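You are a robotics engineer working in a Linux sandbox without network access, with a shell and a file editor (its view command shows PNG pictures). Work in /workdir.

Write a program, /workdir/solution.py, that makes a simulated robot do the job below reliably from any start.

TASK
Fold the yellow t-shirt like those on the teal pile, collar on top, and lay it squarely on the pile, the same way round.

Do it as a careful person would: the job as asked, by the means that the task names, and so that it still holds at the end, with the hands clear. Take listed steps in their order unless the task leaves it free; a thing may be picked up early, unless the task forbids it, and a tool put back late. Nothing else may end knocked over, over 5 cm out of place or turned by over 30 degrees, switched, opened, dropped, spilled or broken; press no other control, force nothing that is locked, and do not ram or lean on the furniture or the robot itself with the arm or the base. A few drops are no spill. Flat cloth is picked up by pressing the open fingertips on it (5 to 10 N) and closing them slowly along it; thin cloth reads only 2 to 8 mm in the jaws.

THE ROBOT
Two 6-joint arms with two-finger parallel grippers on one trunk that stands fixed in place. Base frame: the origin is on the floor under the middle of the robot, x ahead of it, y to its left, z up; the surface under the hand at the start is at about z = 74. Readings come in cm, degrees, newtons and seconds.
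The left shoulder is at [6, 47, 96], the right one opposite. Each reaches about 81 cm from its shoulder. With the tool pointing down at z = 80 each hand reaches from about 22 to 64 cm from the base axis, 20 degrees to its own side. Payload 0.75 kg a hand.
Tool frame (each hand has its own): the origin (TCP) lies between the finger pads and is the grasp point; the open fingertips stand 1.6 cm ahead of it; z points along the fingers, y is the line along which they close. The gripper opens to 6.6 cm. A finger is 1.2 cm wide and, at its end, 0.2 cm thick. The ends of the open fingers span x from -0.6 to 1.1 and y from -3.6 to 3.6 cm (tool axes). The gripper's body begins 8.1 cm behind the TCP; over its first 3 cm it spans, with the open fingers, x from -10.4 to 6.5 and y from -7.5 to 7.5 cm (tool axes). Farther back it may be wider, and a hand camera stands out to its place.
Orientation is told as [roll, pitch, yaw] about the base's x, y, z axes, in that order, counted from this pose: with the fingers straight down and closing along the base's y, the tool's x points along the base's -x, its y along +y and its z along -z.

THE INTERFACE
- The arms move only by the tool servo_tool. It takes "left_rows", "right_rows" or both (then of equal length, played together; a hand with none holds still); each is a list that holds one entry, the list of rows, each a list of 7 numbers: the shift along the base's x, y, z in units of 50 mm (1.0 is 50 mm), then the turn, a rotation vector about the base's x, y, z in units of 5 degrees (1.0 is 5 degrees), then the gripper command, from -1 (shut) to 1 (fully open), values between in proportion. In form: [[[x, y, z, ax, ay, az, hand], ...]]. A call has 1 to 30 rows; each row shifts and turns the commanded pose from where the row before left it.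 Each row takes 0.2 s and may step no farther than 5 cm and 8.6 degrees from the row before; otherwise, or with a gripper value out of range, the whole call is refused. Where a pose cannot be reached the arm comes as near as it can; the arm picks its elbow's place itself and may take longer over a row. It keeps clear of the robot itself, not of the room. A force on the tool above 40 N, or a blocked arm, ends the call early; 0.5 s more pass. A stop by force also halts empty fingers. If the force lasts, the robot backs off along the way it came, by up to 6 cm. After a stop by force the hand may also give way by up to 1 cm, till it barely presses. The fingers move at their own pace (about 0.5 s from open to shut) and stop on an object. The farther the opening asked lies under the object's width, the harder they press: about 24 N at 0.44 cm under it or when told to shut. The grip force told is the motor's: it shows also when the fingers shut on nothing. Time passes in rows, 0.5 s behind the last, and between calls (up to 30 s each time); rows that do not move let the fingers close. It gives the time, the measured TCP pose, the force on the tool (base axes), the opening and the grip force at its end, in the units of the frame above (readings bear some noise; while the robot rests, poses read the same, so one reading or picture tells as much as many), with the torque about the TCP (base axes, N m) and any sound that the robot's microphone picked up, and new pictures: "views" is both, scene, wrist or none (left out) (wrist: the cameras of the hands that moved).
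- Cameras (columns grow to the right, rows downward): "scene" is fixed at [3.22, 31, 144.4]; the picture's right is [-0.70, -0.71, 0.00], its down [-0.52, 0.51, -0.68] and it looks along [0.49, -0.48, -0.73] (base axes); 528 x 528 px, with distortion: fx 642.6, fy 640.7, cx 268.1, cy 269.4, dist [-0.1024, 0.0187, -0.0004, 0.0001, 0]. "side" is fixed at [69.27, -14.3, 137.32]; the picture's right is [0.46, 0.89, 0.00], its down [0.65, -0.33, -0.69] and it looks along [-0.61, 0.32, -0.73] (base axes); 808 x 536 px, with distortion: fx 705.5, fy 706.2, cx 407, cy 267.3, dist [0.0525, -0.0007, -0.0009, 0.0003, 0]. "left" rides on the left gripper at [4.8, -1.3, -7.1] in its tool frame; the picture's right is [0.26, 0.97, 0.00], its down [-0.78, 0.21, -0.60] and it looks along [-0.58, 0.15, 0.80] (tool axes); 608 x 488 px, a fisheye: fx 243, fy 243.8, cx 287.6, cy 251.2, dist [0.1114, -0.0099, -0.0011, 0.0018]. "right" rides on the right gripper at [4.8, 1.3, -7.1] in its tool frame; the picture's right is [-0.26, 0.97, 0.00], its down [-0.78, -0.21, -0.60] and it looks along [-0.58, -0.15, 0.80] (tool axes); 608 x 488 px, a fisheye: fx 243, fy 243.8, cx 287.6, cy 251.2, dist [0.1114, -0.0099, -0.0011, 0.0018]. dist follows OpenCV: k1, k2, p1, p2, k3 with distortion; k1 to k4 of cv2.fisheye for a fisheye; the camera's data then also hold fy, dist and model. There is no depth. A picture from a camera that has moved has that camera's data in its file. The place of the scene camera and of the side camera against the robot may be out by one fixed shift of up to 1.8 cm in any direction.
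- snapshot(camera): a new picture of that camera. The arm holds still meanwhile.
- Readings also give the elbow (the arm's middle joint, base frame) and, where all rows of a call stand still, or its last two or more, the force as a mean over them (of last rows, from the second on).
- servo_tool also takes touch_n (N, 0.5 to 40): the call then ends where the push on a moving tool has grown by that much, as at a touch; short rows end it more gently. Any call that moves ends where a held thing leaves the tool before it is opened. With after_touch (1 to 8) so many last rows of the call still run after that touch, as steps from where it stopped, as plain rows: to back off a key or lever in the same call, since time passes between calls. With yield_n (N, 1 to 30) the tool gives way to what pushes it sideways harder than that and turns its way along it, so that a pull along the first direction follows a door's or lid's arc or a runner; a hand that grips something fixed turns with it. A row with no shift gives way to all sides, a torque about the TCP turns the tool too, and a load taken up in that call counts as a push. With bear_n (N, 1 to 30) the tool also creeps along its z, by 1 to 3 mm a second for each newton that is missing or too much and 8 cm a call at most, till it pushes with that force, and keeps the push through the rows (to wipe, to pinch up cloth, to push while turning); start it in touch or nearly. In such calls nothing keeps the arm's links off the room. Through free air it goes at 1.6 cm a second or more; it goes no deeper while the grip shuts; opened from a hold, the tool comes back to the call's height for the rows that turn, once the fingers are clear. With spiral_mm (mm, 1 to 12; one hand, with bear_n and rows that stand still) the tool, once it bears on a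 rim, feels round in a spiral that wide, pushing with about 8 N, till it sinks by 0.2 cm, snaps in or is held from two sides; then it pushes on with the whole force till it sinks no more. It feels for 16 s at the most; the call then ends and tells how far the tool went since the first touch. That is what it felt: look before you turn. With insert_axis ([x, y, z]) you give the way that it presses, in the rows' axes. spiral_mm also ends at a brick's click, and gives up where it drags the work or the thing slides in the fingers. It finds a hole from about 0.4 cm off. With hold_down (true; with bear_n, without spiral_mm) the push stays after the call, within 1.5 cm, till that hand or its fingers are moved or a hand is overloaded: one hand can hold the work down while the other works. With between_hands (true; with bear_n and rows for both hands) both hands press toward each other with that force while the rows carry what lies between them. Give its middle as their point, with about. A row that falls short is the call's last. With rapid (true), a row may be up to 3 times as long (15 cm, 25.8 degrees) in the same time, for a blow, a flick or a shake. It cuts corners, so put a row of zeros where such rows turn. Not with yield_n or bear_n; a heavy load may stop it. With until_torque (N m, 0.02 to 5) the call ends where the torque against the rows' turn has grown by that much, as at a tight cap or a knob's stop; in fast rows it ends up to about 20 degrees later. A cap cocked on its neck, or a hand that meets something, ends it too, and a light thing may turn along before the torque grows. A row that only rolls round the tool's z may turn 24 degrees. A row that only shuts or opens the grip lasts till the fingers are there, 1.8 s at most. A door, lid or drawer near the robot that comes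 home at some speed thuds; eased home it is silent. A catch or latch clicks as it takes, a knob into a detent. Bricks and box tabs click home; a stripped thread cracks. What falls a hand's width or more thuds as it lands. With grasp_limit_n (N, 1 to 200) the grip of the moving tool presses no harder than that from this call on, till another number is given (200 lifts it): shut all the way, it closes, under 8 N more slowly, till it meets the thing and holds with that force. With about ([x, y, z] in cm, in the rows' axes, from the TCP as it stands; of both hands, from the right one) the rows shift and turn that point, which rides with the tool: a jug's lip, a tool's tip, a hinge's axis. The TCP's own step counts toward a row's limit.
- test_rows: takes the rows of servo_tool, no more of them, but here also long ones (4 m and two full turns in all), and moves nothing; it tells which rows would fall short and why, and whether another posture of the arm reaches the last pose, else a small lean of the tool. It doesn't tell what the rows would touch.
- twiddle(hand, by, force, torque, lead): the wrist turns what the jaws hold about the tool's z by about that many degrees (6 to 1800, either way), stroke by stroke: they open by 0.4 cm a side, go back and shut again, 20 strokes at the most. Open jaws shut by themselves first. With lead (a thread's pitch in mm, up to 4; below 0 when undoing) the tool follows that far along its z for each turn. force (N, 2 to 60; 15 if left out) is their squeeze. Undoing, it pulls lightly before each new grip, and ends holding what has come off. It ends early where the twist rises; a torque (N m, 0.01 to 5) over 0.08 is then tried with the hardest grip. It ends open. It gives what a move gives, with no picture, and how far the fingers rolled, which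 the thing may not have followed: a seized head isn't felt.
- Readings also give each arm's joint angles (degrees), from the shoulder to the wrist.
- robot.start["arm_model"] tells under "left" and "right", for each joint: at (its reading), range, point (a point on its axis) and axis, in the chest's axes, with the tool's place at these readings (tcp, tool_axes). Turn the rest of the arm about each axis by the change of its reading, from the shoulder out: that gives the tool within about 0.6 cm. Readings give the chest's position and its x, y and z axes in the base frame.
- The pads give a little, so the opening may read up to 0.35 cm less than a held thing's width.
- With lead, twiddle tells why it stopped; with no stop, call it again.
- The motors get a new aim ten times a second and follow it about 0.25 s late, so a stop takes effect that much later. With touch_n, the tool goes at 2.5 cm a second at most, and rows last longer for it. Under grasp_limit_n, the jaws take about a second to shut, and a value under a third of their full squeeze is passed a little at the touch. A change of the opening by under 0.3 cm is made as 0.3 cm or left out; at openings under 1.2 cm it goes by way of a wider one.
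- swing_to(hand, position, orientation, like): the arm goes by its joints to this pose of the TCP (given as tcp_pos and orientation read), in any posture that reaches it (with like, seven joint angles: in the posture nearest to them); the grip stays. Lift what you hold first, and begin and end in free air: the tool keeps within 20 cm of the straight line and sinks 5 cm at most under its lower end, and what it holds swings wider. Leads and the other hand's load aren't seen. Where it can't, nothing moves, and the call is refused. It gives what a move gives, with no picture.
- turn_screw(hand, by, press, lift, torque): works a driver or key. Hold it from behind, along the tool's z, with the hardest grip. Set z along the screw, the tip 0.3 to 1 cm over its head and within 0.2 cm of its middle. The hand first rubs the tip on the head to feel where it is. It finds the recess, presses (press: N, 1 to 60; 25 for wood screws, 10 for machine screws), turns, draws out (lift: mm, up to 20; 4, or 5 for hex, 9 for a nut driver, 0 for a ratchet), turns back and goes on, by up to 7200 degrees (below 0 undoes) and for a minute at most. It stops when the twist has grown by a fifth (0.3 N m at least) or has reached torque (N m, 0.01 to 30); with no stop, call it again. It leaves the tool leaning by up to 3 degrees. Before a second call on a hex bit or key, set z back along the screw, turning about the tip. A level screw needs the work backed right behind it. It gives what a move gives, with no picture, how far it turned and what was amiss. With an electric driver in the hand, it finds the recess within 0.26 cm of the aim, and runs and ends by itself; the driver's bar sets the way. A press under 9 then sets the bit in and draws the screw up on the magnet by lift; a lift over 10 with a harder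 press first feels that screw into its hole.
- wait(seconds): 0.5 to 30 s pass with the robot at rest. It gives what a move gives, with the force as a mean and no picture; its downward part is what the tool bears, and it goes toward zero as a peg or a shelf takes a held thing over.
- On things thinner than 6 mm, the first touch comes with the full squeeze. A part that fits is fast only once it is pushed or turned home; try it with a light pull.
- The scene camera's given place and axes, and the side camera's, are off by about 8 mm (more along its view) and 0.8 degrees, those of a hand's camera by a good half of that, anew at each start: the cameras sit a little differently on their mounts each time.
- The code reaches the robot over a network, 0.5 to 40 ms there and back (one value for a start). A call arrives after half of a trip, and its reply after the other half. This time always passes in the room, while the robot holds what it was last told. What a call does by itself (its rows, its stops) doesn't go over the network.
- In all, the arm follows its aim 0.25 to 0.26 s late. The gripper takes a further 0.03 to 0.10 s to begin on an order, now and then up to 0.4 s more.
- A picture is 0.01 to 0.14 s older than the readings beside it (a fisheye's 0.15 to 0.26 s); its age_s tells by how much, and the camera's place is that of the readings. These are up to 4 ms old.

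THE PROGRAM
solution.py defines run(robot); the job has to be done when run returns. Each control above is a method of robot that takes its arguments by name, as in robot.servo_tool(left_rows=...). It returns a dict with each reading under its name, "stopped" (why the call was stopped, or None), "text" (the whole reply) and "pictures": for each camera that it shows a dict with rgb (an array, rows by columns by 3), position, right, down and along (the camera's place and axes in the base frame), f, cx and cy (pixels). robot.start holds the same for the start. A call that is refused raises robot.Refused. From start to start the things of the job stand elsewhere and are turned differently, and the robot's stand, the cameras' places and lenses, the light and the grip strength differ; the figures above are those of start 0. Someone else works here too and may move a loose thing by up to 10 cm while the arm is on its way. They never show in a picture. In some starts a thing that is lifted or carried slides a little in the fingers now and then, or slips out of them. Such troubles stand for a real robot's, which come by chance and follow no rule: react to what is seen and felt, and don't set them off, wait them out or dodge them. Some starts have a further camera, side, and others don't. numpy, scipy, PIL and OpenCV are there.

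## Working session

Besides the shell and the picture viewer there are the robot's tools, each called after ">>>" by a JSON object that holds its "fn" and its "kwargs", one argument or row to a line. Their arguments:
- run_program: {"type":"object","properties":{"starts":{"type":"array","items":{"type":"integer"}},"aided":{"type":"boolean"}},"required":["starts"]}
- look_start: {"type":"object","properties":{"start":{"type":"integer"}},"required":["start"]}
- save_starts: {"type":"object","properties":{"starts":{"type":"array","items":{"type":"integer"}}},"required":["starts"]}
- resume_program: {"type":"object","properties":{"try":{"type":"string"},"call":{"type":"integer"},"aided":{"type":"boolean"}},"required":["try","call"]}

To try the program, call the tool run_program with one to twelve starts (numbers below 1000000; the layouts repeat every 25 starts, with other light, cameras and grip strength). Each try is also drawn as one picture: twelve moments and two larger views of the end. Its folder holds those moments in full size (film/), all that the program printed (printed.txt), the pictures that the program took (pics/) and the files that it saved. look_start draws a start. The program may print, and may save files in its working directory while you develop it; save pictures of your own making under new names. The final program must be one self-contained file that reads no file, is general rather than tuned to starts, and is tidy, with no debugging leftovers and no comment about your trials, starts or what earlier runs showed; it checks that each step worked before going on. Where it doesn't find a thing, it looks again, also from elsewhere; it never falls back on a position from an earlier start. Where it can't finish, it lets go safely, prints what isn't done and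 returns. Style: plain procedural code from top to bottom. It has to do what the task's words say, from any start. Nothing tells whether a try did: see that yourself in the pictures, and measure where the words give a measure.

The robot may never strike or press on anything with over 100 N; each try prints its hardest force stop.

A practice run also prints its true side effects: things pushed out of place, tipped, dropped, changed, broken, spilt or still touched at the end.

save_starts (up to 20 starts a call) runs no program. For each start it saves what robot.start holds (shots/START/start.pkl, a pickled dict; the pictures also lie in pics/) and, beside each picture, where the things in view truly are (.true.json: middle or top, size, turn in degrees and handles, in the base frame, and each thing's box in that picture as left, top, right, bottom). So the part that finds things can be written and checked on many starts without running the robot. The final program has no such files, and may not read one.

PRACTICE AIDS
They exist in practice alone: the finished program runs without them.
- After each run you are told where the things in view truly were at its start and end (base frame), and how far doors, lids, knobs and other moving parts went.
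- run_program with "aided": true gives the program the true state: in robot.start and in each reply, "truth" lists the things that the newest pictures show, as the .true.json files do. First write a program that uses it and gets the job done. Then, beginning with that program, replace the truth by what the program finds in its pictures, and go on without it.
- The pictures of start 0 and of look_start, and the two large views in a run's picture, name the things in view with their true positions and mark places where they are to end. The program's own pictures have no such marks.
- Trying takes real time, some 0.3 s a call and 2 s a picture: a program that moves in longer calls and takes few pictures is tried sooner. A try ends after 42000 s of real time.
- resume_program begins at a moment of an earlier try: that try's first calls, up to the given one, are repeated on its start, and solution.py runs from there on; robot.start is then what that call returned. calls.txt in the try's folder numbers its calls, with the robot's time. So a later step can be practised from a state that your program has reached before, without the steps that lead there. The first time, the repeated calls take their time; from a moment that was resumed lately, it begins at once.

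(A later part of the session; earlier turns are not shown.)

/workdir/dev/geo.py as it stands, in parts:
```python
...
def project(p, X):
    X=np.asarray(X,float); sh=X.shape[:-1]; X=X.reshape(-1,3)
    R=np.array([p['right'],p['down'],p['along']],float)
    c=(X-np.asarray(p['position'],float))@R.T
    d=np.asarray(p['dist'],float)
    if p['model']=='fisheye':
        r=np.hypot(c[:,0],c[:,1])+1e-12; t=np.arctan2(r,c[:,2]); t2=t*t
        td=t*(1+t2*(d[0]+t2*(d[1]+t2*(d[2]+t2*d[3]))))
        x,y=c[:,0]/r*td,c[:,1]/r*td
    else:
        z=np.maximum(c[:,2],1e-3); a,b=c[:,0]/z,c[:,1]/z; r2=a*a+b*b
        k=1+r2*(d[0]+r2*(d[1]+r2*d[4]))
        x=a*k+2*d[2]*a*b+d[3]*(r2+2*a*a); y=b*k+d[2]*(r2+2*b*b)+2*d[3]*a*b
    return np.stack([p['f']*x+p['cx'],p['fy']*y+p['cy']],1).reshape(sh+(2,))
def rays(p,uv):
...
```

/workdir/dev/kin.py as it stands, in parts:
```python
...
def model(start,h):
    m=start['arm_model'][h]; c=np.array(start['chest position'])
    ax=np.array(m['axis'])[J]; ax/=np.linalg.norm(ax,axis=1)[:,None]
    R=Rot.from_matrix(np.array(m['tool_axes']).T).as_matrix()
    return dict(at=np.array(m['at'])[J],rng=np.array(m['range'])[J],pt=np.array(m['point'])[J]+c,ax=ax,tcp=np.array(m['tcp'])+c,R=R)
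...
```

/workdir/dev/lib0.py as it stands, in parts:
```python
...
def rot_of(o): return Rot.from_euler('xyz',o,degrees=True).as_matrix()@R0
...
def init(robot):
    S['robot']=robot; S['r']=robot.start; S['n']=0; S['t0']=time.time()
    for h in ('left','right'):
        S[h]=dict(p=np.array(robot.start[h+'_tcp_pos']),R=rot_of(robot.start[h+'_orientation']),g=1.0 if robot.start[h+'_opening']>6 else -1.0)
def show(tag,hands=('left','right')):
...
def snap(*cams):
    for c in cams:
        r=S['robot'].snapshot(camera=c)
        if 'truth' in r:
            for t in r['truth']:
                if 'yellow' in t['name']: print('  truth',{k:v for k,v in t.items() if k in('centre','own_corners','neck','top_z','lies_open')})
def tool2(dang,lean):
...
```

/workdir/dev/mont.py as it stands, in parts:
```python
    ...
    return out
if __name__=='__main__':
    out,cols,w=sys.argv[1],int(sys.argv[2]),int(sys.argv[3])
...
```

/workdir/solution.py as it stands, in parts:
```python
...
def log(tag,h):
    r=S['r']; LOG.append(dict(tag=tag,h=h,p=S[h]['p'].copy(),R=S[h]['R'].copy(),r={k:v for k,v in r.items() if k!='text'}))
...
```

View /workdir/dev/z.png

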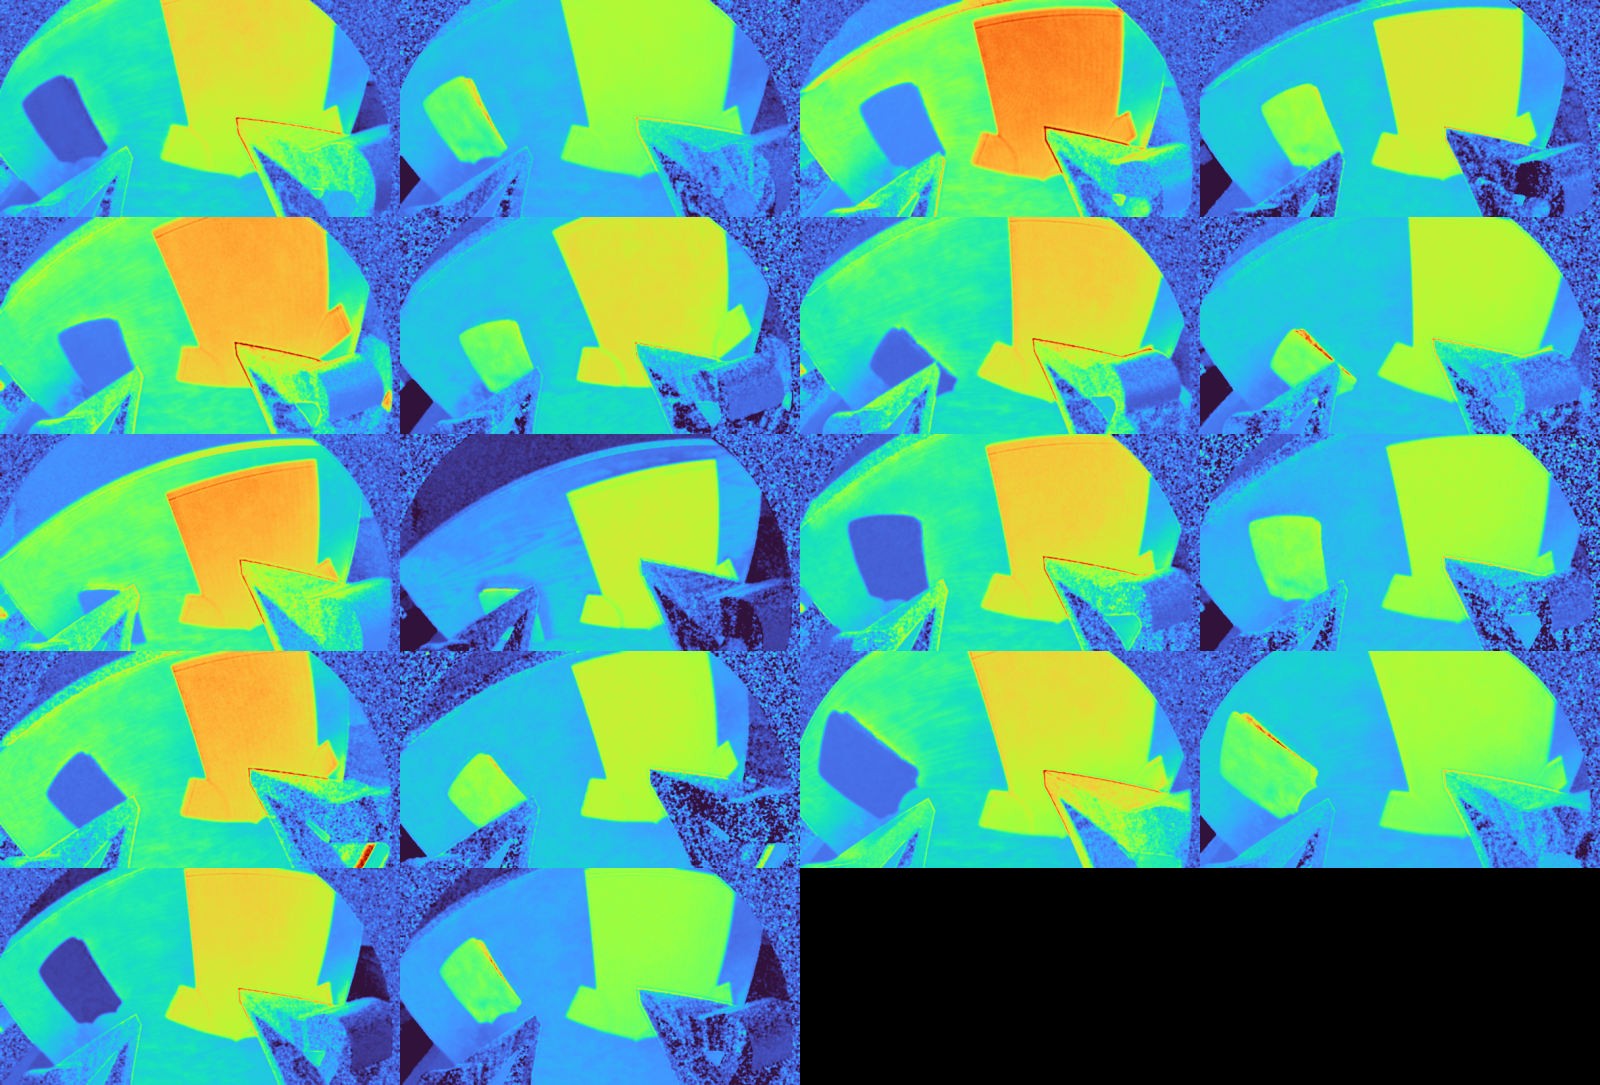

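```bash
cd /workdir; cat > dev/vis0.py <<'E'
import numpy as np, cv2
from geo import *
from scipy.optimize import least_squares
def classes(rgb):
    i=cv2.GaussianBlur(rgb.astype(np.float32),(0,0),1.0)+3
    L=np.log(i); f=2*L[...,1]-L[...,0]-L[...,2]; rg=L[...,0]-L[...,1]
    lit=i.max(2)>70
    warm=lit&(rg>-0.03)&(L[...,0]-L[...,2]>0.15)
    v=f[warm]; t,_=cv2.threshold(np.clip(v*200+60,0,255).astype(np.uint8),0,255,cv2.THRESH_OTSU); t=(t-60)/200
    y=warm&(f>t); w=warm&(f<=t)
    teal=(i.max(2)>25)&(rg<-0.2)
    return y,w,teal,t
def edge_px(y,w,teal):
    k=np.ones((3,3),np.uint8)
    y=cv2.morphologyEx(y.astype(np.uint8),cv2.MORPH_OPEN,k)
    n,lab,st,_=cv2.connectedComponentsWithStats(y); y=np.isin(lab,[i for i in range(1,n) if st[i,4]>300]).astype(np.uint8)
    other=cv2.morphologyEx((~(y>0)&~w).astype(np.uint8),cv2.MORPH_OPEN,k); other[:2]=other[-2:]=1; other[:,:2]=other[:,-2:]=1
    bad=cv2.dilate(other,np.ones((9,9),np.uint8))>0
    e=(cv2.morphologyEx(y,cv2.MORPH_GRADIENT,cv2.getStructuringElement(cv2.MORPH_CROSS,(3,3)))>0)&~bad
    return np.argwhere(e)[:,::-1].astype(float)
HALF=np.array([(0,16.65),(26,16.65),(25,20),(34.6,25.25),(41,14.5),(43.7,6.7),(45.2,5.5),(43.9,3),(43.5,0)])
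def poly(H=HALF): return np.r_[H,H[-2::-1]*[1,-1]]
def sdist(P,Q):
    A=P; B=np.roll(P,-1,0); D=B-A
    t=np.clip(((Q[:,None]-A)*D).sum(2)/(D*D).sum(1),0,1); V=Q[:,None]-A-t[...,None]*D
    d=np.linalg.norm(V,axis=2); k=d.argmin(1); i=np.arange(len(Q))
    return d[i,k]*np.sign(D[k,0]*V[i,k,1]-D[k,1]*V[i,k,0])
def truth_frame(t):
    c=np.array(t['own_corners'])[:,:2]; o=(c[0]+c[1])/2; u=np.array(t['neck'][:2])-o; u/=np.linalg.norm(u)
    return o,np.array([u,[-u[1],u[0]]])
E
python3 - <<'E'
import sys; sys.path.insert(0,'dev')
from vis0 import *; from kin import *; from lib0 import rot_of; import pickle
np.set_printoptions(precision=1,suppress=True,linewidth=200,sign=' ')
allq=[]; out=[]
for s in (19,4,13,24):
    L=pickle.load(open(f'runs/006_start{s}/log.pkl','rb')); st=L[0]['r']
    o,A=truth_frame([t for t in st['truth'] if 'yellow' in t['name']][0])
    for l in L[1:]:
        if 'pic' not in l: continue
        p=l['pic']; h=l['h']; y,w,teal,t=classes(p['rgb']); e=edge_px(y,w,teal)[::3]
        r=rays(p,e); c0=np.array(p['position']); tcp=np.array(l['r'][h+'_tcp_pos'])
        k=r[:,2]<-0.25; r=r[k]
        def pts(x):
            dR=Rot.from_rotvec(x[:3],degrees=True).as_matrix(); c=tcp+x[3:]+dR@(c0-tcp); rr=r@dR.T
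            d=(74.2-c[2])/rr[:,2]; return ((c+rr*d[:,None])[:,:2]-o)@A.T,d/-rr[:,2]
        def res(x):
            q,d=pts(x); return np.r_[sdist(poly(),q)/d*243/2,x[3:]/0.5]
        f=least_squares(res,np.zeros(6),loss='cauchy',f_scale=4); f=least_squares(res,f.x,loss='cauchy',f_scale=1)
        q,d=pts(f.x); allq.append(q[d<45])
        Rt=rot_of(l['r'][h+'_orientation']); qq=np.array(l['r'][h+'_joint angles'])[J]
        out.append((s,h,qq,f.x,tcp,Rt))
        if s in(19,4) and len(out)%2: print(s,h[0],tcp,'rot base',f.x[:3],'tool',Rt.T@f.x[:3],'dp',f.x[3:],'med',round(np.median(abs(f.fun))*2,1),len(r))
pickle.dump(out,open('dev/camerr.pkl','wb'))
Q=np.concatenate(allq); im=np.zeros((1000,1100),np.float32)
u=((48-Q[:,0])*20).astype(int); v=((27.5-Q[:,1])*20).astype(int); k=(u>=0)&(u<1000)&(v>=0)&(v<1100); np.add.at(im,(u[k],v[k]),1)
im=cv2.cvtColor(np.clip(im*60,0,255).astype(np.uint8),cv2.COLOR_GRAY2BGR)
cv2.polylines(im,[np.c_[(27.5-poly()[:,1])*20,(48-poly()[:,0])*20].astype(np.int32)],True,(0,0,255))
cv2.imwrite('dev/z.png',im)
E
```

```text
19 r [ 38.3 -20.7  86.9] rot base [  8.2 -23.5  -6.5] tool [-23.9  -8.7   4.1] dp [  0.6   5.8 -12. ] med 1.3 180
19 r [ 38.3 -14.7  96.6] rot base [ 0.3 -3.8  5.4] tool [ 0.6 -3.3 -5.7] dp [ 1.6  0.8 -1.8] med 0.6 315
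19 r [ 47.  -13.6  92. ] rot base [-1.6 -4.5  5.6] tool [ 3.8  0.3 -6.3] dp [-0.   1.5 -0.6] med 0.9 505
19 r [ 39.5 -19.1 100.2] rot base [-1.5 -5.3  5.4] tool [ 1.7 -5.1 -5.6] dp [ 0.1  0.9 -1.5] med 0.8 211
19 r [ 30.1 -18.9  83.9] rot base [ 32.3   3.9 -24.8] tool [-22.5 -19.4  28.2] dp [ -2.2  16.6 -12.5] med 4.2 751
19 r [ 30.1 -14.2 102.6] rot base [ 0.2 -4.3  4.9] tool [ 1.  -4.2 -4.8] dp [ 0.1  0.2 -1. ] med 0.5 439
19 r [ 51.4 -14.4 101.3] rot base [ -4.9 -14.5   3.7] tool [ -2.7 -14.2  -6.1] dp [-4.2  2.4 -2.5] med 0.7 264
19 r [ 40.5 -12.9  91.2] rot base [-1.  -4.9  4.4] tool [-1.6 -3.1 -5.6] dp [-0.3  0.1 -1.3] med 0.5 339
19 l [  46.7   19.8  104.9] rot base [-0.   0.3  2.1] tool [-0.2 -0.  -2.1] dp [ 1.  -0.4 -0.2] med 0.9 479
19 l [ 40.2   4.5  96.2] rot base [ 1.2 -4.5  3.2] tool [-5.1  0.4 -2.3] dp [-0.8 -1.6 -1.7] med 0.6 369
19 l [  47.    10.3  101.3] rot base [24.6 -1.4  1.8] tool [-15.1 -19.6   1.1] dp [  0.4 -12.4  -3.1] med 2.0 786
19 l [ 49.3  14.2  92. ] rot base [ 1.2 -1.5  3.3] tool [-2.7  0.6 -2.6] dp [-0.1 -0.6  0.1] med 0.5 351
19 l [ 35.6   6.5  83.9] rot base [ 1.5 -1.5  2. ] tool [-2.3  1.  -1.5] dp [-0.1 -0.4  0.4] med 0.8 423
19 l [ 44.1  20.2  89.7] rot base [-2.  -8.3 -1.3] tool [-6.1 -6.   0.3] dp [-1.9  0.9 -1.8] med 1.0 349
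19 l [ 34.6  14.8  98.6] rot base [-0.1 -0.3  2.2] tool [-0.2 -0.9 -2. ] dp [ 0.  -0.5  0.3] med 0.4 437
19 l [ 30.8  10.9  84.7] rot base [ 1.9 -5.8  1. ] tool [ 3.5 -5.  -0. ] dp [-1.5 -1.2 -0.4] med 2.0 897
4 r [ 51.  -12.8 104.2] rot base [  3.  -12.6   0.7] tool [-11.5  -5.8  -1.8] dp [-6.5 -0.2 -3.2] med 0.6 296
4 r [ 38.9 -17.9 103.4] rot base [ 4.3  0.7 -1.5] tool [-4.3  0.8  1.2] dp [ 1.  -0.5  0.5] med 0.7 444
4 r [ 40.1 -12.3  93. ] rot base [ 4.7  1.  -1.6] tool [-2.  -4.   2.2] dp [ 0.4  0.3  0.2] med 0.8 565
4 r [ 40.1 -15.7  91. ] rot base [ 3.8 -4.7 -3.1] tool [-6.  -2.9  1.8] dp [-0.4 -0.1 -1.9] med 0.8 362
4 r [ 49.4 -10.1  98.4] rot base [ 4.7 -3.8 -1. ] tool [-5.9  1.2  0.8] dp [-2.  -1.1 -1. ] med 0.5 333
4 r [ 40.5 -21.2 101. ] rot base [ 5.5  1.  -1. ] tool [-5.4  1.3  1. ] dp [ 1.5 -0.6 -1.1] med 0.9 343
4 r [ 46.9 -15.2  86.5] rot base [ -0.3 -10.2  -1.8] tool [  2.3 -10.    1.5] dp [-1.2  1.2 -1.8] med 0.8 312
4 r [ 36.3 -15.3  92.8] rot base [ 4.8  0.8 -1.8] tool [-4.7 -1.4  1.8] dp [ 0.4 -0.3  0.1] med 0.5 438
4 l [  40.1   14.6  104.6] rot base [ 2.5 -0.9  0.6] tool [-2.4 -1.  -0.5] dp [ 3.4 -0.3 -0.9] med 0.7 381
4 l [ 32.5   8.8  88. ] rot base [-0.5 -3.8 -3.6] tool [ 0.4 -4.   3.4] dp [ 0.4 -1.   0.1] med 0.7 354
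4 l [  36.9   13.7  100.9] rot base [ 0.5 -2.9 -1.8] tool [-1.4 -2.1  2.3] dp [ 1.9 -0.4 -0.3] med 0.6 375
4 l [ 48.    9.8  97.2] rot base [-1.  -8.1 -1.4] tool [ 4.7 -6.7  1.3] dp [-0.9  2.  -1.5] med 0.5 326
4 l [ 47.7  21.9  99. ] rot base [  1.9 -11.   -1.7] tool [ 5.3 -9.7  2.5] dp [-1.7  0.8 -2.7] med 0.6 334
4 l [ 49.9  16.5  90. ] rot base [ 0.2 -5.3 -3.3] tool [ 1.7 -4.4  4.1] dp [ 0.8  0.3 -1.2] med 0.7 444
4 l [ 46.3  19.6  96.2] rot base [ 0.6 -6.9 -2.8] tool [ 3.6 -5.1  4.1] dp [ 0.1  0.6 -1.7] med 0.7 351
4 l [  49.     4.   103.6] rot base [  8.1 -11.4   6.8] tool [-15.4  -1.3  -1.6] dp [-3.9 -5.6 -1.6] med 0.6 279
```

View /workdir/dev/z.png

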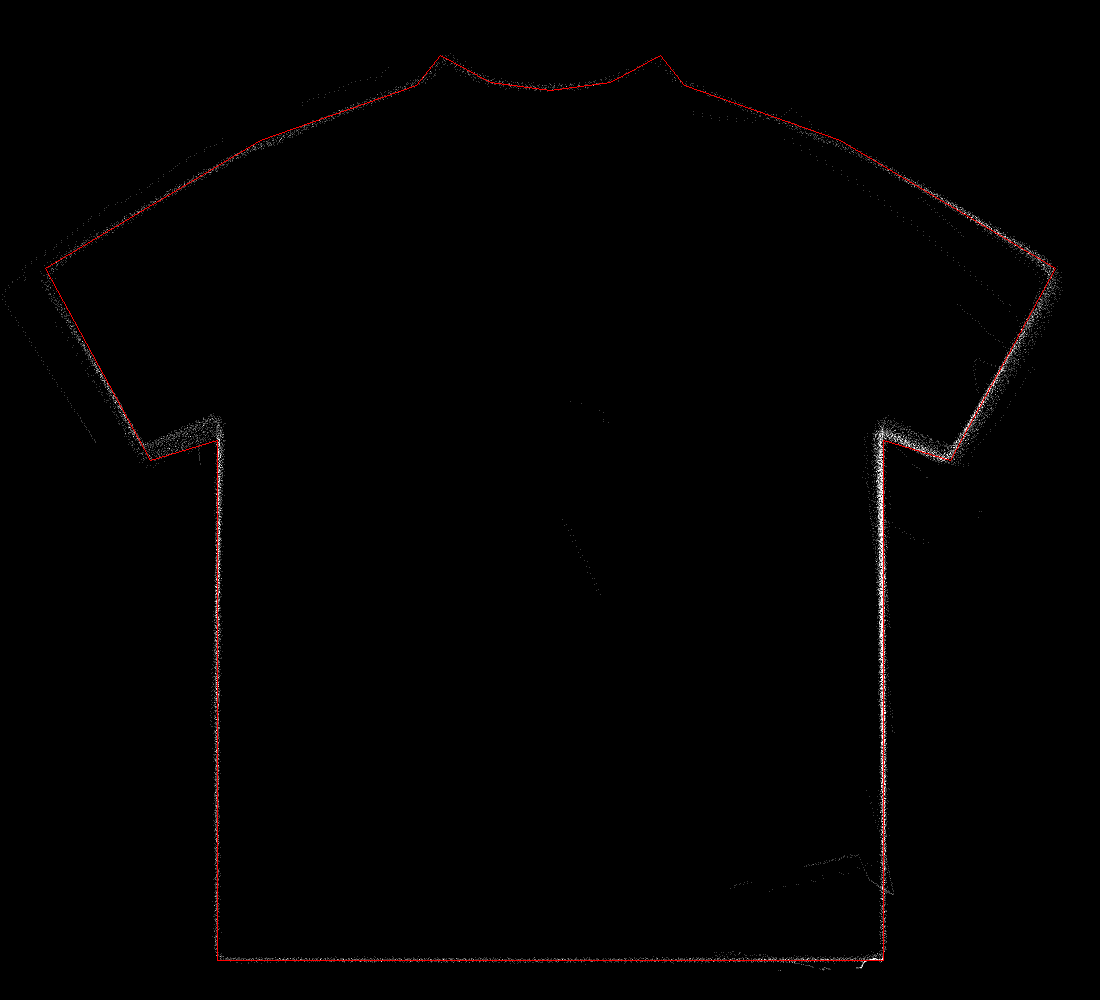

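```bash
cd /workdir; cat > dev/t1.py <<'E'
import sys; sys.path.insert(0,'dev')
from vis0 import *; from kin import *; import pickle,json
np.set_printoptions(precision=2,suppress=True,linewidth=200,sign=' ')
V=[]
for s,c in [(24,'scene'),(15,'scene'),(1,'scene'),(4,'side'),(20,'side'),(21,'side'),(7,'side'),(15,'side'),(6,'side'),(11,'right'),(16,'right'),(18,'right'),(4,'right'),(20,'right')]:
    p=pickle.load(open(f'shots/{s}/start.pkl','rb'))['pictures'][c]
    o,A=truth_frame(json.load(open(f'shots/{s}/pics/000_{c}.true.json'))['things'][0])
    y,w,teal,t=classes(p['rgb']); e=edge_px(y,w,teal)[::8]
    V.append((rays(p,e),np.array(p['position']),o,A,p['f']))
def pts(v,x):
    r,c0,o,A,f=v; rr=r@Rot.from_rotvec(x[:3],degrees=True).as_matrix().T; c=c0+x[3:]
    d=(74.2-c[2])/rr[:,2]; return ((c+rr*d[:,None])[:,:2]-o)@A.T
H=HALF.copy(); X=np.zeros((len(V),6))
for it in range(6):
    for i,v in enumerate(V):
        X[i]=least_squares(lambda x:np.r_[sdist(poly(H),pts(v,x))/.2,x[:3]/3,x[3:]/1],X[i],loss='cauchy',f_scale=3 if it==0 else 1).x
    Q=np.concatenate([pts(v,x) for v,x in zip(V,X)])
    def mk(z):
        H=z.reshape(-1,2).copy(); H[0]=(0,16.65); H[-1,1]=0; H[3,1]=25.25; return H
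    H=mk(least_squares(lambda z:np.r_[sdist(poly(mk(z)),Q)/.2,(z-H.ravel())/2],H.ravel(),loss='cauchy').x)
print(H.tolist(),np.median(abs(sdist(poly(H),Q)))); print(X)
E
python3 dev/t1.py
```

```text
[[0.0, 16.65], [26.578261923490473, 16.330609729314695], [24.730116103064905, 20.66058988010202], [34.45800540004408, 25.25], [39.50446344747142, 17.522552649126485], [44.08444470441293, 6.394975007315621], [45.09388982315148, 5.420615930695639], [43.92937904412363, 3.077621133558329], [43.554076927089525, 0.0]] 0.10267738636230626
[[ 0.29  0.21 -0.12 -0.37 -0.5  -2.31]
 [ 0.37 -0.1   0.24 -1.33 -1.32 -2.41]
 [ 1.1  -0.29 -0.29  0.99 -1.64 -2.12]
 [ 0.32  0.22  0.08 -1.02 -0.42 -2.56]
 [ 0.32  1.19 -0.33  2.05 -0.46 -4.66]
 [ 0.49  0.82  0.19  1.88 -2.69 -2.78]
 [-0.52  1.63  0.67  1.49  1.14 -4.13]
 [-0.06  0.39 -0.52 -0.94  1.11 -2.25]
 [-0.24  0.36  0.64 -0.61  1.36 -1.43]
 [ 1.56 -0.84  2.64 -0.59 -0.1   0.11]
 [-0.03 -2.95  2.91 -1.47  0.65  0.66]
 [ 1.86 -0.87  3.88 -0.38 -0.35 -0.44]
 [ 3.8   1.49  0.21 -0.25 -0.99  0.57]
 [-3.61 -1.15 -1.22  0.32  1.24  0.4 ]]
```

```bash
cd /workdir; cat >> dev/t1.py <<'E'
from scipy.sparse import lil_matrix
def mk(z):
    H=z.reshape(-1,2).copy(); H[-1,1]=0; return H
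V=V[:9]; X=X[:9]; n=H.size
def res(z):
    Hh=mk(z[:n]); Xx=z[n:].reshape(-1,6)
    return np.concatenate([sdist(poly(Hh),pts(v,x))/.3 for v,x in zip(V,Xx)]+[(Xx[:,:3]/.5).ravel(),(Xx[:,3:]/.9).ravel(),(z[:n]-H.ravel())/5])
f=least_squares(res,np.r_[H.ravel(),X.ravel()],loss='soft_l1',max_nfev=40)
print(np.round(mk(f.x[:n]),2).tolist()); print(f.x[n:].reshape(-1,6))
E
python3 dev/t1.py | tail -10
```

```text
[[65.23, 0.32], [68.45, 0.54], [65.55, 0.51], [46.0, 44.46], [65.9, 0.25], [46.83, -2.64], [68.32, 0.51], [65.4, -0.04], [66.42, 0.0]]
[[  0.03  -0.     0.03 -28.12   4.87 -67.85]
 [ -0.01   0.     0.02 -27.32  -6.27 -65.83]
 [  0.     0.    -0.    -8.98 -24.51 -86.15]
 [  0.    -0.    -0.01  -8.54 -45.4  -80.89]
 [ -0.01   0.01  -0.03  -6.02   9.18 -91.87]
 [ -0.01  -0.02   0.01   3.55 -19.48 -97.27]
 [  0.01  -1.11   0.01  -2.27  18.1  -91.46]
 [  0.01  -0.01   0.03  -9.86  54.41 -74.57]
 [  0.01  -0.     0.01   4.22  63.25 -73.96]]
```

```bash
cd /workdir; python3 - <<'E'
src=open('dev/t1.py').read().split('H=HALF.copy()')[0]
exec(src)
V=V[:9]
H=np.array([[-0.5,16.8],[26.6,16.8],[24.7,21],[34.5,26],[39.5,17.5],[44.1,6.4],[45.1,5.4],[43.9,3.1],[43.55,0]]); n=H.size
X=np.array([least_squares(lambda x:np.r_[sdist(poly(H),pts(v,x))/.2,x[:3]/.5,x[3:]/1],np.zeros(6),loss='soft_l1').x for v in V])
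def mk(z):
    H=z.reshape(-1,2).copy(); H[-1,1]=0; return H
def rob(r): return np.sign(r)*np.sqrt(np.log1p(r*r))
def res(z):
    Hh=mk(z[:n]); Xx=z[n:].reshape(-1,6)
    return np.concatenate([rob(sdist(poly(Hh),pts(v,x))/.15*(v[1][2]-74.2)/(v[1][2]+x[5]-74.2)) for v,x in zip(V,Xx)]+[(Xx[:,:3]/.5).ravel(),(Xx[:,3:]/.9).ravel(),(z[:n]-H.ravel())/5])
f=least_squares(res,np.r_[H.ravel(),X.ravel()],max_nfev=60)
print(np.round(mk(f.x[:n]),2).tolist()); print(f.x[n:].reshape(-1,6), f.cost)
E
```

```text
[[-2.13, 16.89], [25.15, 16.91], [23.3, 20.88], [33.11, 26.97], [38.89, 17.16], [42.63, 7.77], [44.11, 4.9], [50.73, 35.8], [42.46, 0.0]]
[[ 0.05 -0.12  0.07  0.12 -0.2   0.39]
 [-0.05 -0.85  0.75 -1.01 -0.06  1.16]
 [ 0.86 -0.55 -0.18  0.6  -0.43  0.58]
 [ 0.53  0.15  0.06 -1.17  0.52 -0.09]
 [-2.59 -3.83  0.63  4.3  -3.51 -4.37]
 [ 0.1   0.28  0.33  0.56 -1.39  0.35]
 [-0.25  0.57  0.07 -0.47 -0.36 -0.29]
 [-0.12  0.26 -0.6  -1.2  -0.48  0.05]
 [-0.2   0.24  0.38 -1.52 -0.68  0.69]] 2354.9925534716745
```

```bash
cd /workdir; cat > dev/t2.py <<'E'
import sys; sys.path.insert(0,'dev')
from vis0 import *; from kin import *; from lib0 import rot_of; import pickle
np.set_printoptions(precision=2,suppress=True,linewidth=200,sign=' ')
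H0=np.array([[-0.7,16.9],[26.6,16.9],[24.7,20.9],[34.5,26.6],[40.2,17.2],[44.1,7],[45.5,5.3],[44.3,3.1],[43.9,0]])
def load(s):
    L=pickle.load(open(f'runs/006_start{s}/log.pkl','rb')); st=L[0]['r']
    o,A=truth_frame([t for t in st['truth'] if 'yellow' in t['name']][0]); V=[]
    ms={h:model(st,h) for h in('left','right')}
    for l in L[1:]:
        if 'pic' not in l: continue
        p=l['pic']; h=l['h']; y,w,teal,t=classes(p['rgb']); e=edge_px(y,w,teal)
        r=rays(p,e); r=r[r[:,2]<-0.3]; r=r[::max(1,len(r)//50)]
        c0=np.array(p['position']); tcp=np.array(l['r'][h+'_tcp_pos']); Rt=rot_of(l['r'][h+'_orientation'])
        q=np.array(l['r'][h+'_joint angles'])[J]; pf,Rf,Ax,P=fk(ms[h],q)
        V.append(dict(h=int(h=='right'),r=r@Rt,c=(c0-tcp)@Rt,tcp=tcp,Rt=Rt,q=q,Ax=Ax,P=P,qc=ik(ms[h],l['p'],l['R'],q)[0]))
    return V,o,A
rv=lambda a:Rot.from_rotvec(a,degrees=True).as_matrix()
def pose(v,x,kind):
    # x: 0:3 cam rot(tool), 3:6 cam shift(tool), 6:9 base rot, 9:12 base shift, 12:18 joint offs, 18:21 sag
    w=x[6:9].copy(); dp=x[9:12].copy(); dq=x[12:18].copy()
    lev=np.cross(v['tcp']-v['P'],[0,0,-1]); dq[[1,2,4]]+=x[18:21]*(lev*v['Ax']).sum(1)[[1,2,4]]/[50,30,20]
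    w+=dq@v['Ax']; dp+=np.radians(dq)@np.cross(v['Ax'],v['tcp']-v['P'])
    return v['tcp']+dp,rv(w)@v['Rt'],w,dp
def pts(v,x,kind):
    p,R,_,_=pose(v,x,kind); c=p+R@(v['c']+x[3:6]); rr=v['r']@(R@rv(x[:3])).T
    d=(74.2-c[2])/rr[:,2]; return (c+rr*d[:,None])[:,:2],d/np.sqrt(-rr[:,2])
PRI={'base':[.5]*3+[.4]*3+[4]*3+[.7]*3+[1e-3]*9,'joint':[.5]*3+[.4]*3+[1e-3]*6+[3]*6+[1e-3]*3,'jsag':[.5]*3+[.4]*3+[1e-3]*6+[3]*6+[2]*3,'all':[.5]*3+[.4]*3+[4]*3+[.7]*3+[3]*6+[2]*3}
def fit(V,o,A,kind,H=H0):
    pr=np.array(PRI[kind]); P=poly(H)
    def q_of(z):
        Q=[];D=[]
        for v in V:
            q,d=pts(v,z[3+21*v['h']:24+21*v['h']]*pr,kind); Q.append(q); D.append(d)
        a=np.radians(z[2]); return ((np.concatenate(Q)-o)@A.T-z[:2])@np.array([[np.cos(a),-np.sin(a)],[np.sin(a),np.cos(a)]]),np.concatenate(D)
    def res(z,sc):
        q,d=q_of(z); r=sdist(P,q)/d*243/sc; return np.r_[np.sign(r)*np.sqrt(np.log1p(r*r))*sc/1.5,z[3:]]
    z=np.zeros(45)
    for sc in (15,4,1.5): z=least_squares(res,z,args=(sc,),max_nfev=12).x
    q,d=q_of(z); return z,pr,q,d,np.percentile(abs(sdist(P,q)/d*243),[50,75,90])
if __name__=='__main__':
  for s in (19,4):
    V,o,A=load(s)
    for kind in PRI:
        z,pr,q,d,e=fit(V,o,A,kind); print(s,kind,'px',e,'shirt',z[:3],flush=True)
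        if kind in('jsag','base'):
          for k in (0,1):
            x=z[3+21*k:24+21*k]*pr; W=np.array([np.r_[pose(v,x,kind)[2:]] for v in V if v['h']==k]); print('   ',x[abs(pr)>.01],'\n       mean',W.mean(0),'sd',W.std(0))
E
time python3 dev/t2.py
```

```text
19 base px [ 1.26  2.62  7.11] shirt [ 0.21 -0.22  0.36]
    [ 0.14 -0.33 -2.02  0.57  0.03 -0.76 -0.14 -1.54  0.23  0.11 -0.41  0.08] 
       mean [-0.14 -1.54  0.23  0.11 -0.41  0.08] sd [ 0.  0.  0.  0.  0.  0.]
    [ 0.11 -0.48 -0.48 -0.36 -0.04 -0.06 -2.01 -4.15  4.58 -0.11  0.41 -0.38] 
       mean [-2.01 -4.15  4.58 -0.11  0.41 -0.38] sd [ 0.  0.  0.  0.  0.  0.]
19 joint px [ 0.88  1.76  7.51] shirt [ 0.34 -0.17  0.49]
19 jsag px [ 0.84  1.7   7.8 ] shirt [ 0.41  0.14  0.58]
    [-0.28 -0.44 -0.05  0.72 -0.02 -0.72 -0.61 -0.94  1.66 -0.38 -1.62  1.92  0.35 -0.71  0.09] 
       mean [-1.01 -0.86  2.28  0.55  0.32  0.11] sd [ 0.37  0.23  0.28  0.08  0.09  0.06]
    [ 0.49 -0.32 -0.2  -0.38  0.29  0.9   0.93 -0.65  0.68 -2.77 -1.59 -3.65 -0.22 -0.37  1.2 ] 
       mean [-0.87 -3.59  5.2   0.28  0.26  0.6 ] sd [ 0.54  0.37  0.83  0.11  0.17  0.16]
19 all px [ 0.79  1.58  7.66] shirt [ 0.78 -0.22 -0.02]
4 base px [ 1.48  2.95  5.63] shirt [ 0.21  0.94 -0.87]
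    [ 0.57  0.15 -2.63 -1.35  0.77  0.76  2.17 -4.52 -3.98 -0.13 -0.04  0.21] 
       mean [ 2.17 -4.52 -3.98 -0.13 -0.04  0.21] sd [ 0.  0.  0.  0.  0.  0.]
    [-0.37 -0.58 -2.08 -0.27 -0.73  0.22  4.17  2.34 -4.76  0.13  0.04  1.19] 
       mean [ 4.17  2.34 -4.76  0.13  0.04  1.19] sd [ 0.  0.  0.  0.  0.  0.]
4 joint px [ 0.75  1.35  2.27] shirt [ 0.57  0.32  0.22]
4 jsag px [ 0.72  1.32  2.2 ] shirt [ 0.6   0.42  0.09]
    [ 0.39 -0.13 -0.1  -0.79  0.44  0.68  0.89 -0.49  1.11 -4.24 -1.42  1.12 -0.16 -0.6  -0.13] 
       mean [ 1.54 -3.59 -0.88  0.51  0.11  0.4 ] sd [ 0.79  0.37  1.39  0.19  0.27  0.24]
    [-0.14 -0.54  0.09 -0.09 -0.67 -0.38 -1.26 -0.83  1.05  3.61 -1.52 -0.41 -0.04 -0.71 -0.1 ] 
       mean [ 3.85  0.77 -1.75  0.27  0.31  0.71] sd [ 0.24  0.58  0.75  0.2   0.11  0.23]
4 all px [ 0.68  1.31  2.05] shirt [ 0.48  0.75  0.2 ]
real	0m34.066s
user	0m56.382s
sys	0m0.100s
```

```bash
cd /workdir
cat > dev/t3.py <<'E'
from t2 import *
Qs=[];Ds=[];E=[]
H=H0.copy()
data=[load(s) for s in (19,4,13,24)]
for it in range(3):
    Qs=[];Ds=[]
    for V,o,A in data:
        z,pr,q,d,e=fit(V,o,A,'jsag',H); Qs.append(q); Ds.append(d)
        if it==2: print(e,z[:3],z[3+12:3+21]*pr[12:],z[24+12:24+21]*pr[12:])
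    Q=np.concatenate(Qs); D=np.concatenate(Ds)
    def mk(z):
        H=z.reshape(-1,2).copy(); H[-1,1]=0; return H
    H=mk(least_squares(lambda z:np.r_[sdist(poly(mk(z)),Q)/D*243/1.5,(z-H0.ravel())/.3],H.ravel(),loss='cauchy',max_nfev=20).x)
    print(np.round(H,2).tolist(),flush=True)
rows=[]
for V,o,A in data:
    for a,b in zip(V,V[1:]):
        if a['h']==b['h']:
            lev=(np.cross(b['tcp']-b['P'],[0,0,-1])*b['Ax']).sum(1)
            rows.append((b['qc']-a['qc'],b['q']-b['qc'],lev))
R=np.array(rows); ok=(abs(R[:,1])<3.2).all(1); R=R[ok]; print(ok.mean())
for j in range(6):
    k=abs(R[:,0,j])>3; X=np.c_[np.sign(R[k,0,j]),np.ones(k.sum()),R[k,2,j]/50]; c=np.linalg.lstsq(X,R[k,1,j],rcond=None)[0]; print(j,c,(R[k,1,j]-X@c).std(),R[k,2,j].mean())
E
cd dev; time python3 - <<'E'
import os,sys; sys.path.insert(0,os.getcwd()); os.chdir('..'); exec(open('dev/t3.py').read())
E
```

```text
[[-0.5, 16.9], [26.54, 16.9], [24.81, 20.78], [34.36, 26.86], [40.08, 17.1], [44.34, 6.73], [45.5, 5.37], [44.24, 3.05], [43.95, 0.0]]
[[-0.44, 16.87], [26.53, 16.9], [24.79, 20.77], [34.3, 26.83], [40.02, 17.22], [44.58, 6.15], [45.59, 5.69], [44.23, 2.98], [43.96, 0.0]]
[ 0.72  1.47  7.88] [ 0.41  0.18  0.8 ] [-0.81 -1.13  1.57 -0.35 -1.6   1.9   0.4  -0.47 -0.2 ] [ 1.03 -0.31  0.25 -2.72 -1.69 -3.57 -0.34 -0.17  1.33]
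[ 0.64  1.16  1.8 ] [ 0.66  0.38  0.12] [ 0.81 -0.46  0.85 -4.18 -1.44  1.13 -0.17 -0.38 -0.11] [-1.34 -1.13  1.11  3.59 -1.7  -0.34  0.02 -0.53  0.14]
[ 0.61  1.04  1.74] [ 0.43  0.07  0.01] [-1.11 -1.15  1.16  2.42 -0.9  -1.79 -0.08 -0.31  0.65] [-0.18 -0.13  0.66 -1.08 -0.31 -0.02 -0.24 -0.74  1.26]
[ 0.61  1.12  2.07] [ 0.01  0.27  0.  ] [-0.6  -0.88  2.26  0.3  -0.48 -0.16  0.31 -1.43  0.71] [-0.22  0.44 -0.7  -0.33  1.75 -2.24 -0.75  0.36 -0.59]
[[-0.41, 16.85], [26.52, 16.9], [24.79, 20.77], [34.29, 26.82], [40.01, 17.22], [44.58, 6.11], [45.59, 5.71], [44.22, 2.98], [43.95, 0.0]]
0.65
0 [-0.14 -0.23  0.  ] 0.43746606317270864 0.0
1 [-0.9   1.14 -0.2 ] 0.7369108371896474 48.92950834988644
2 [-0.4  -0.46  1.52] 0.756168521220133 31.22723912794113
3 [ 0.07  0.2   5.35] 0.8882729849695931 0.3907096844434826
4 [-0.25 -0.53 -0.65] 1.0469072417778964 3.0803954290329356
5 [  0.3   -0.41 500.04] 0.9216522796808254 0.0024228690208848787
real	0m52.108s
user	1m26.566s
sys	0m0.164s
```

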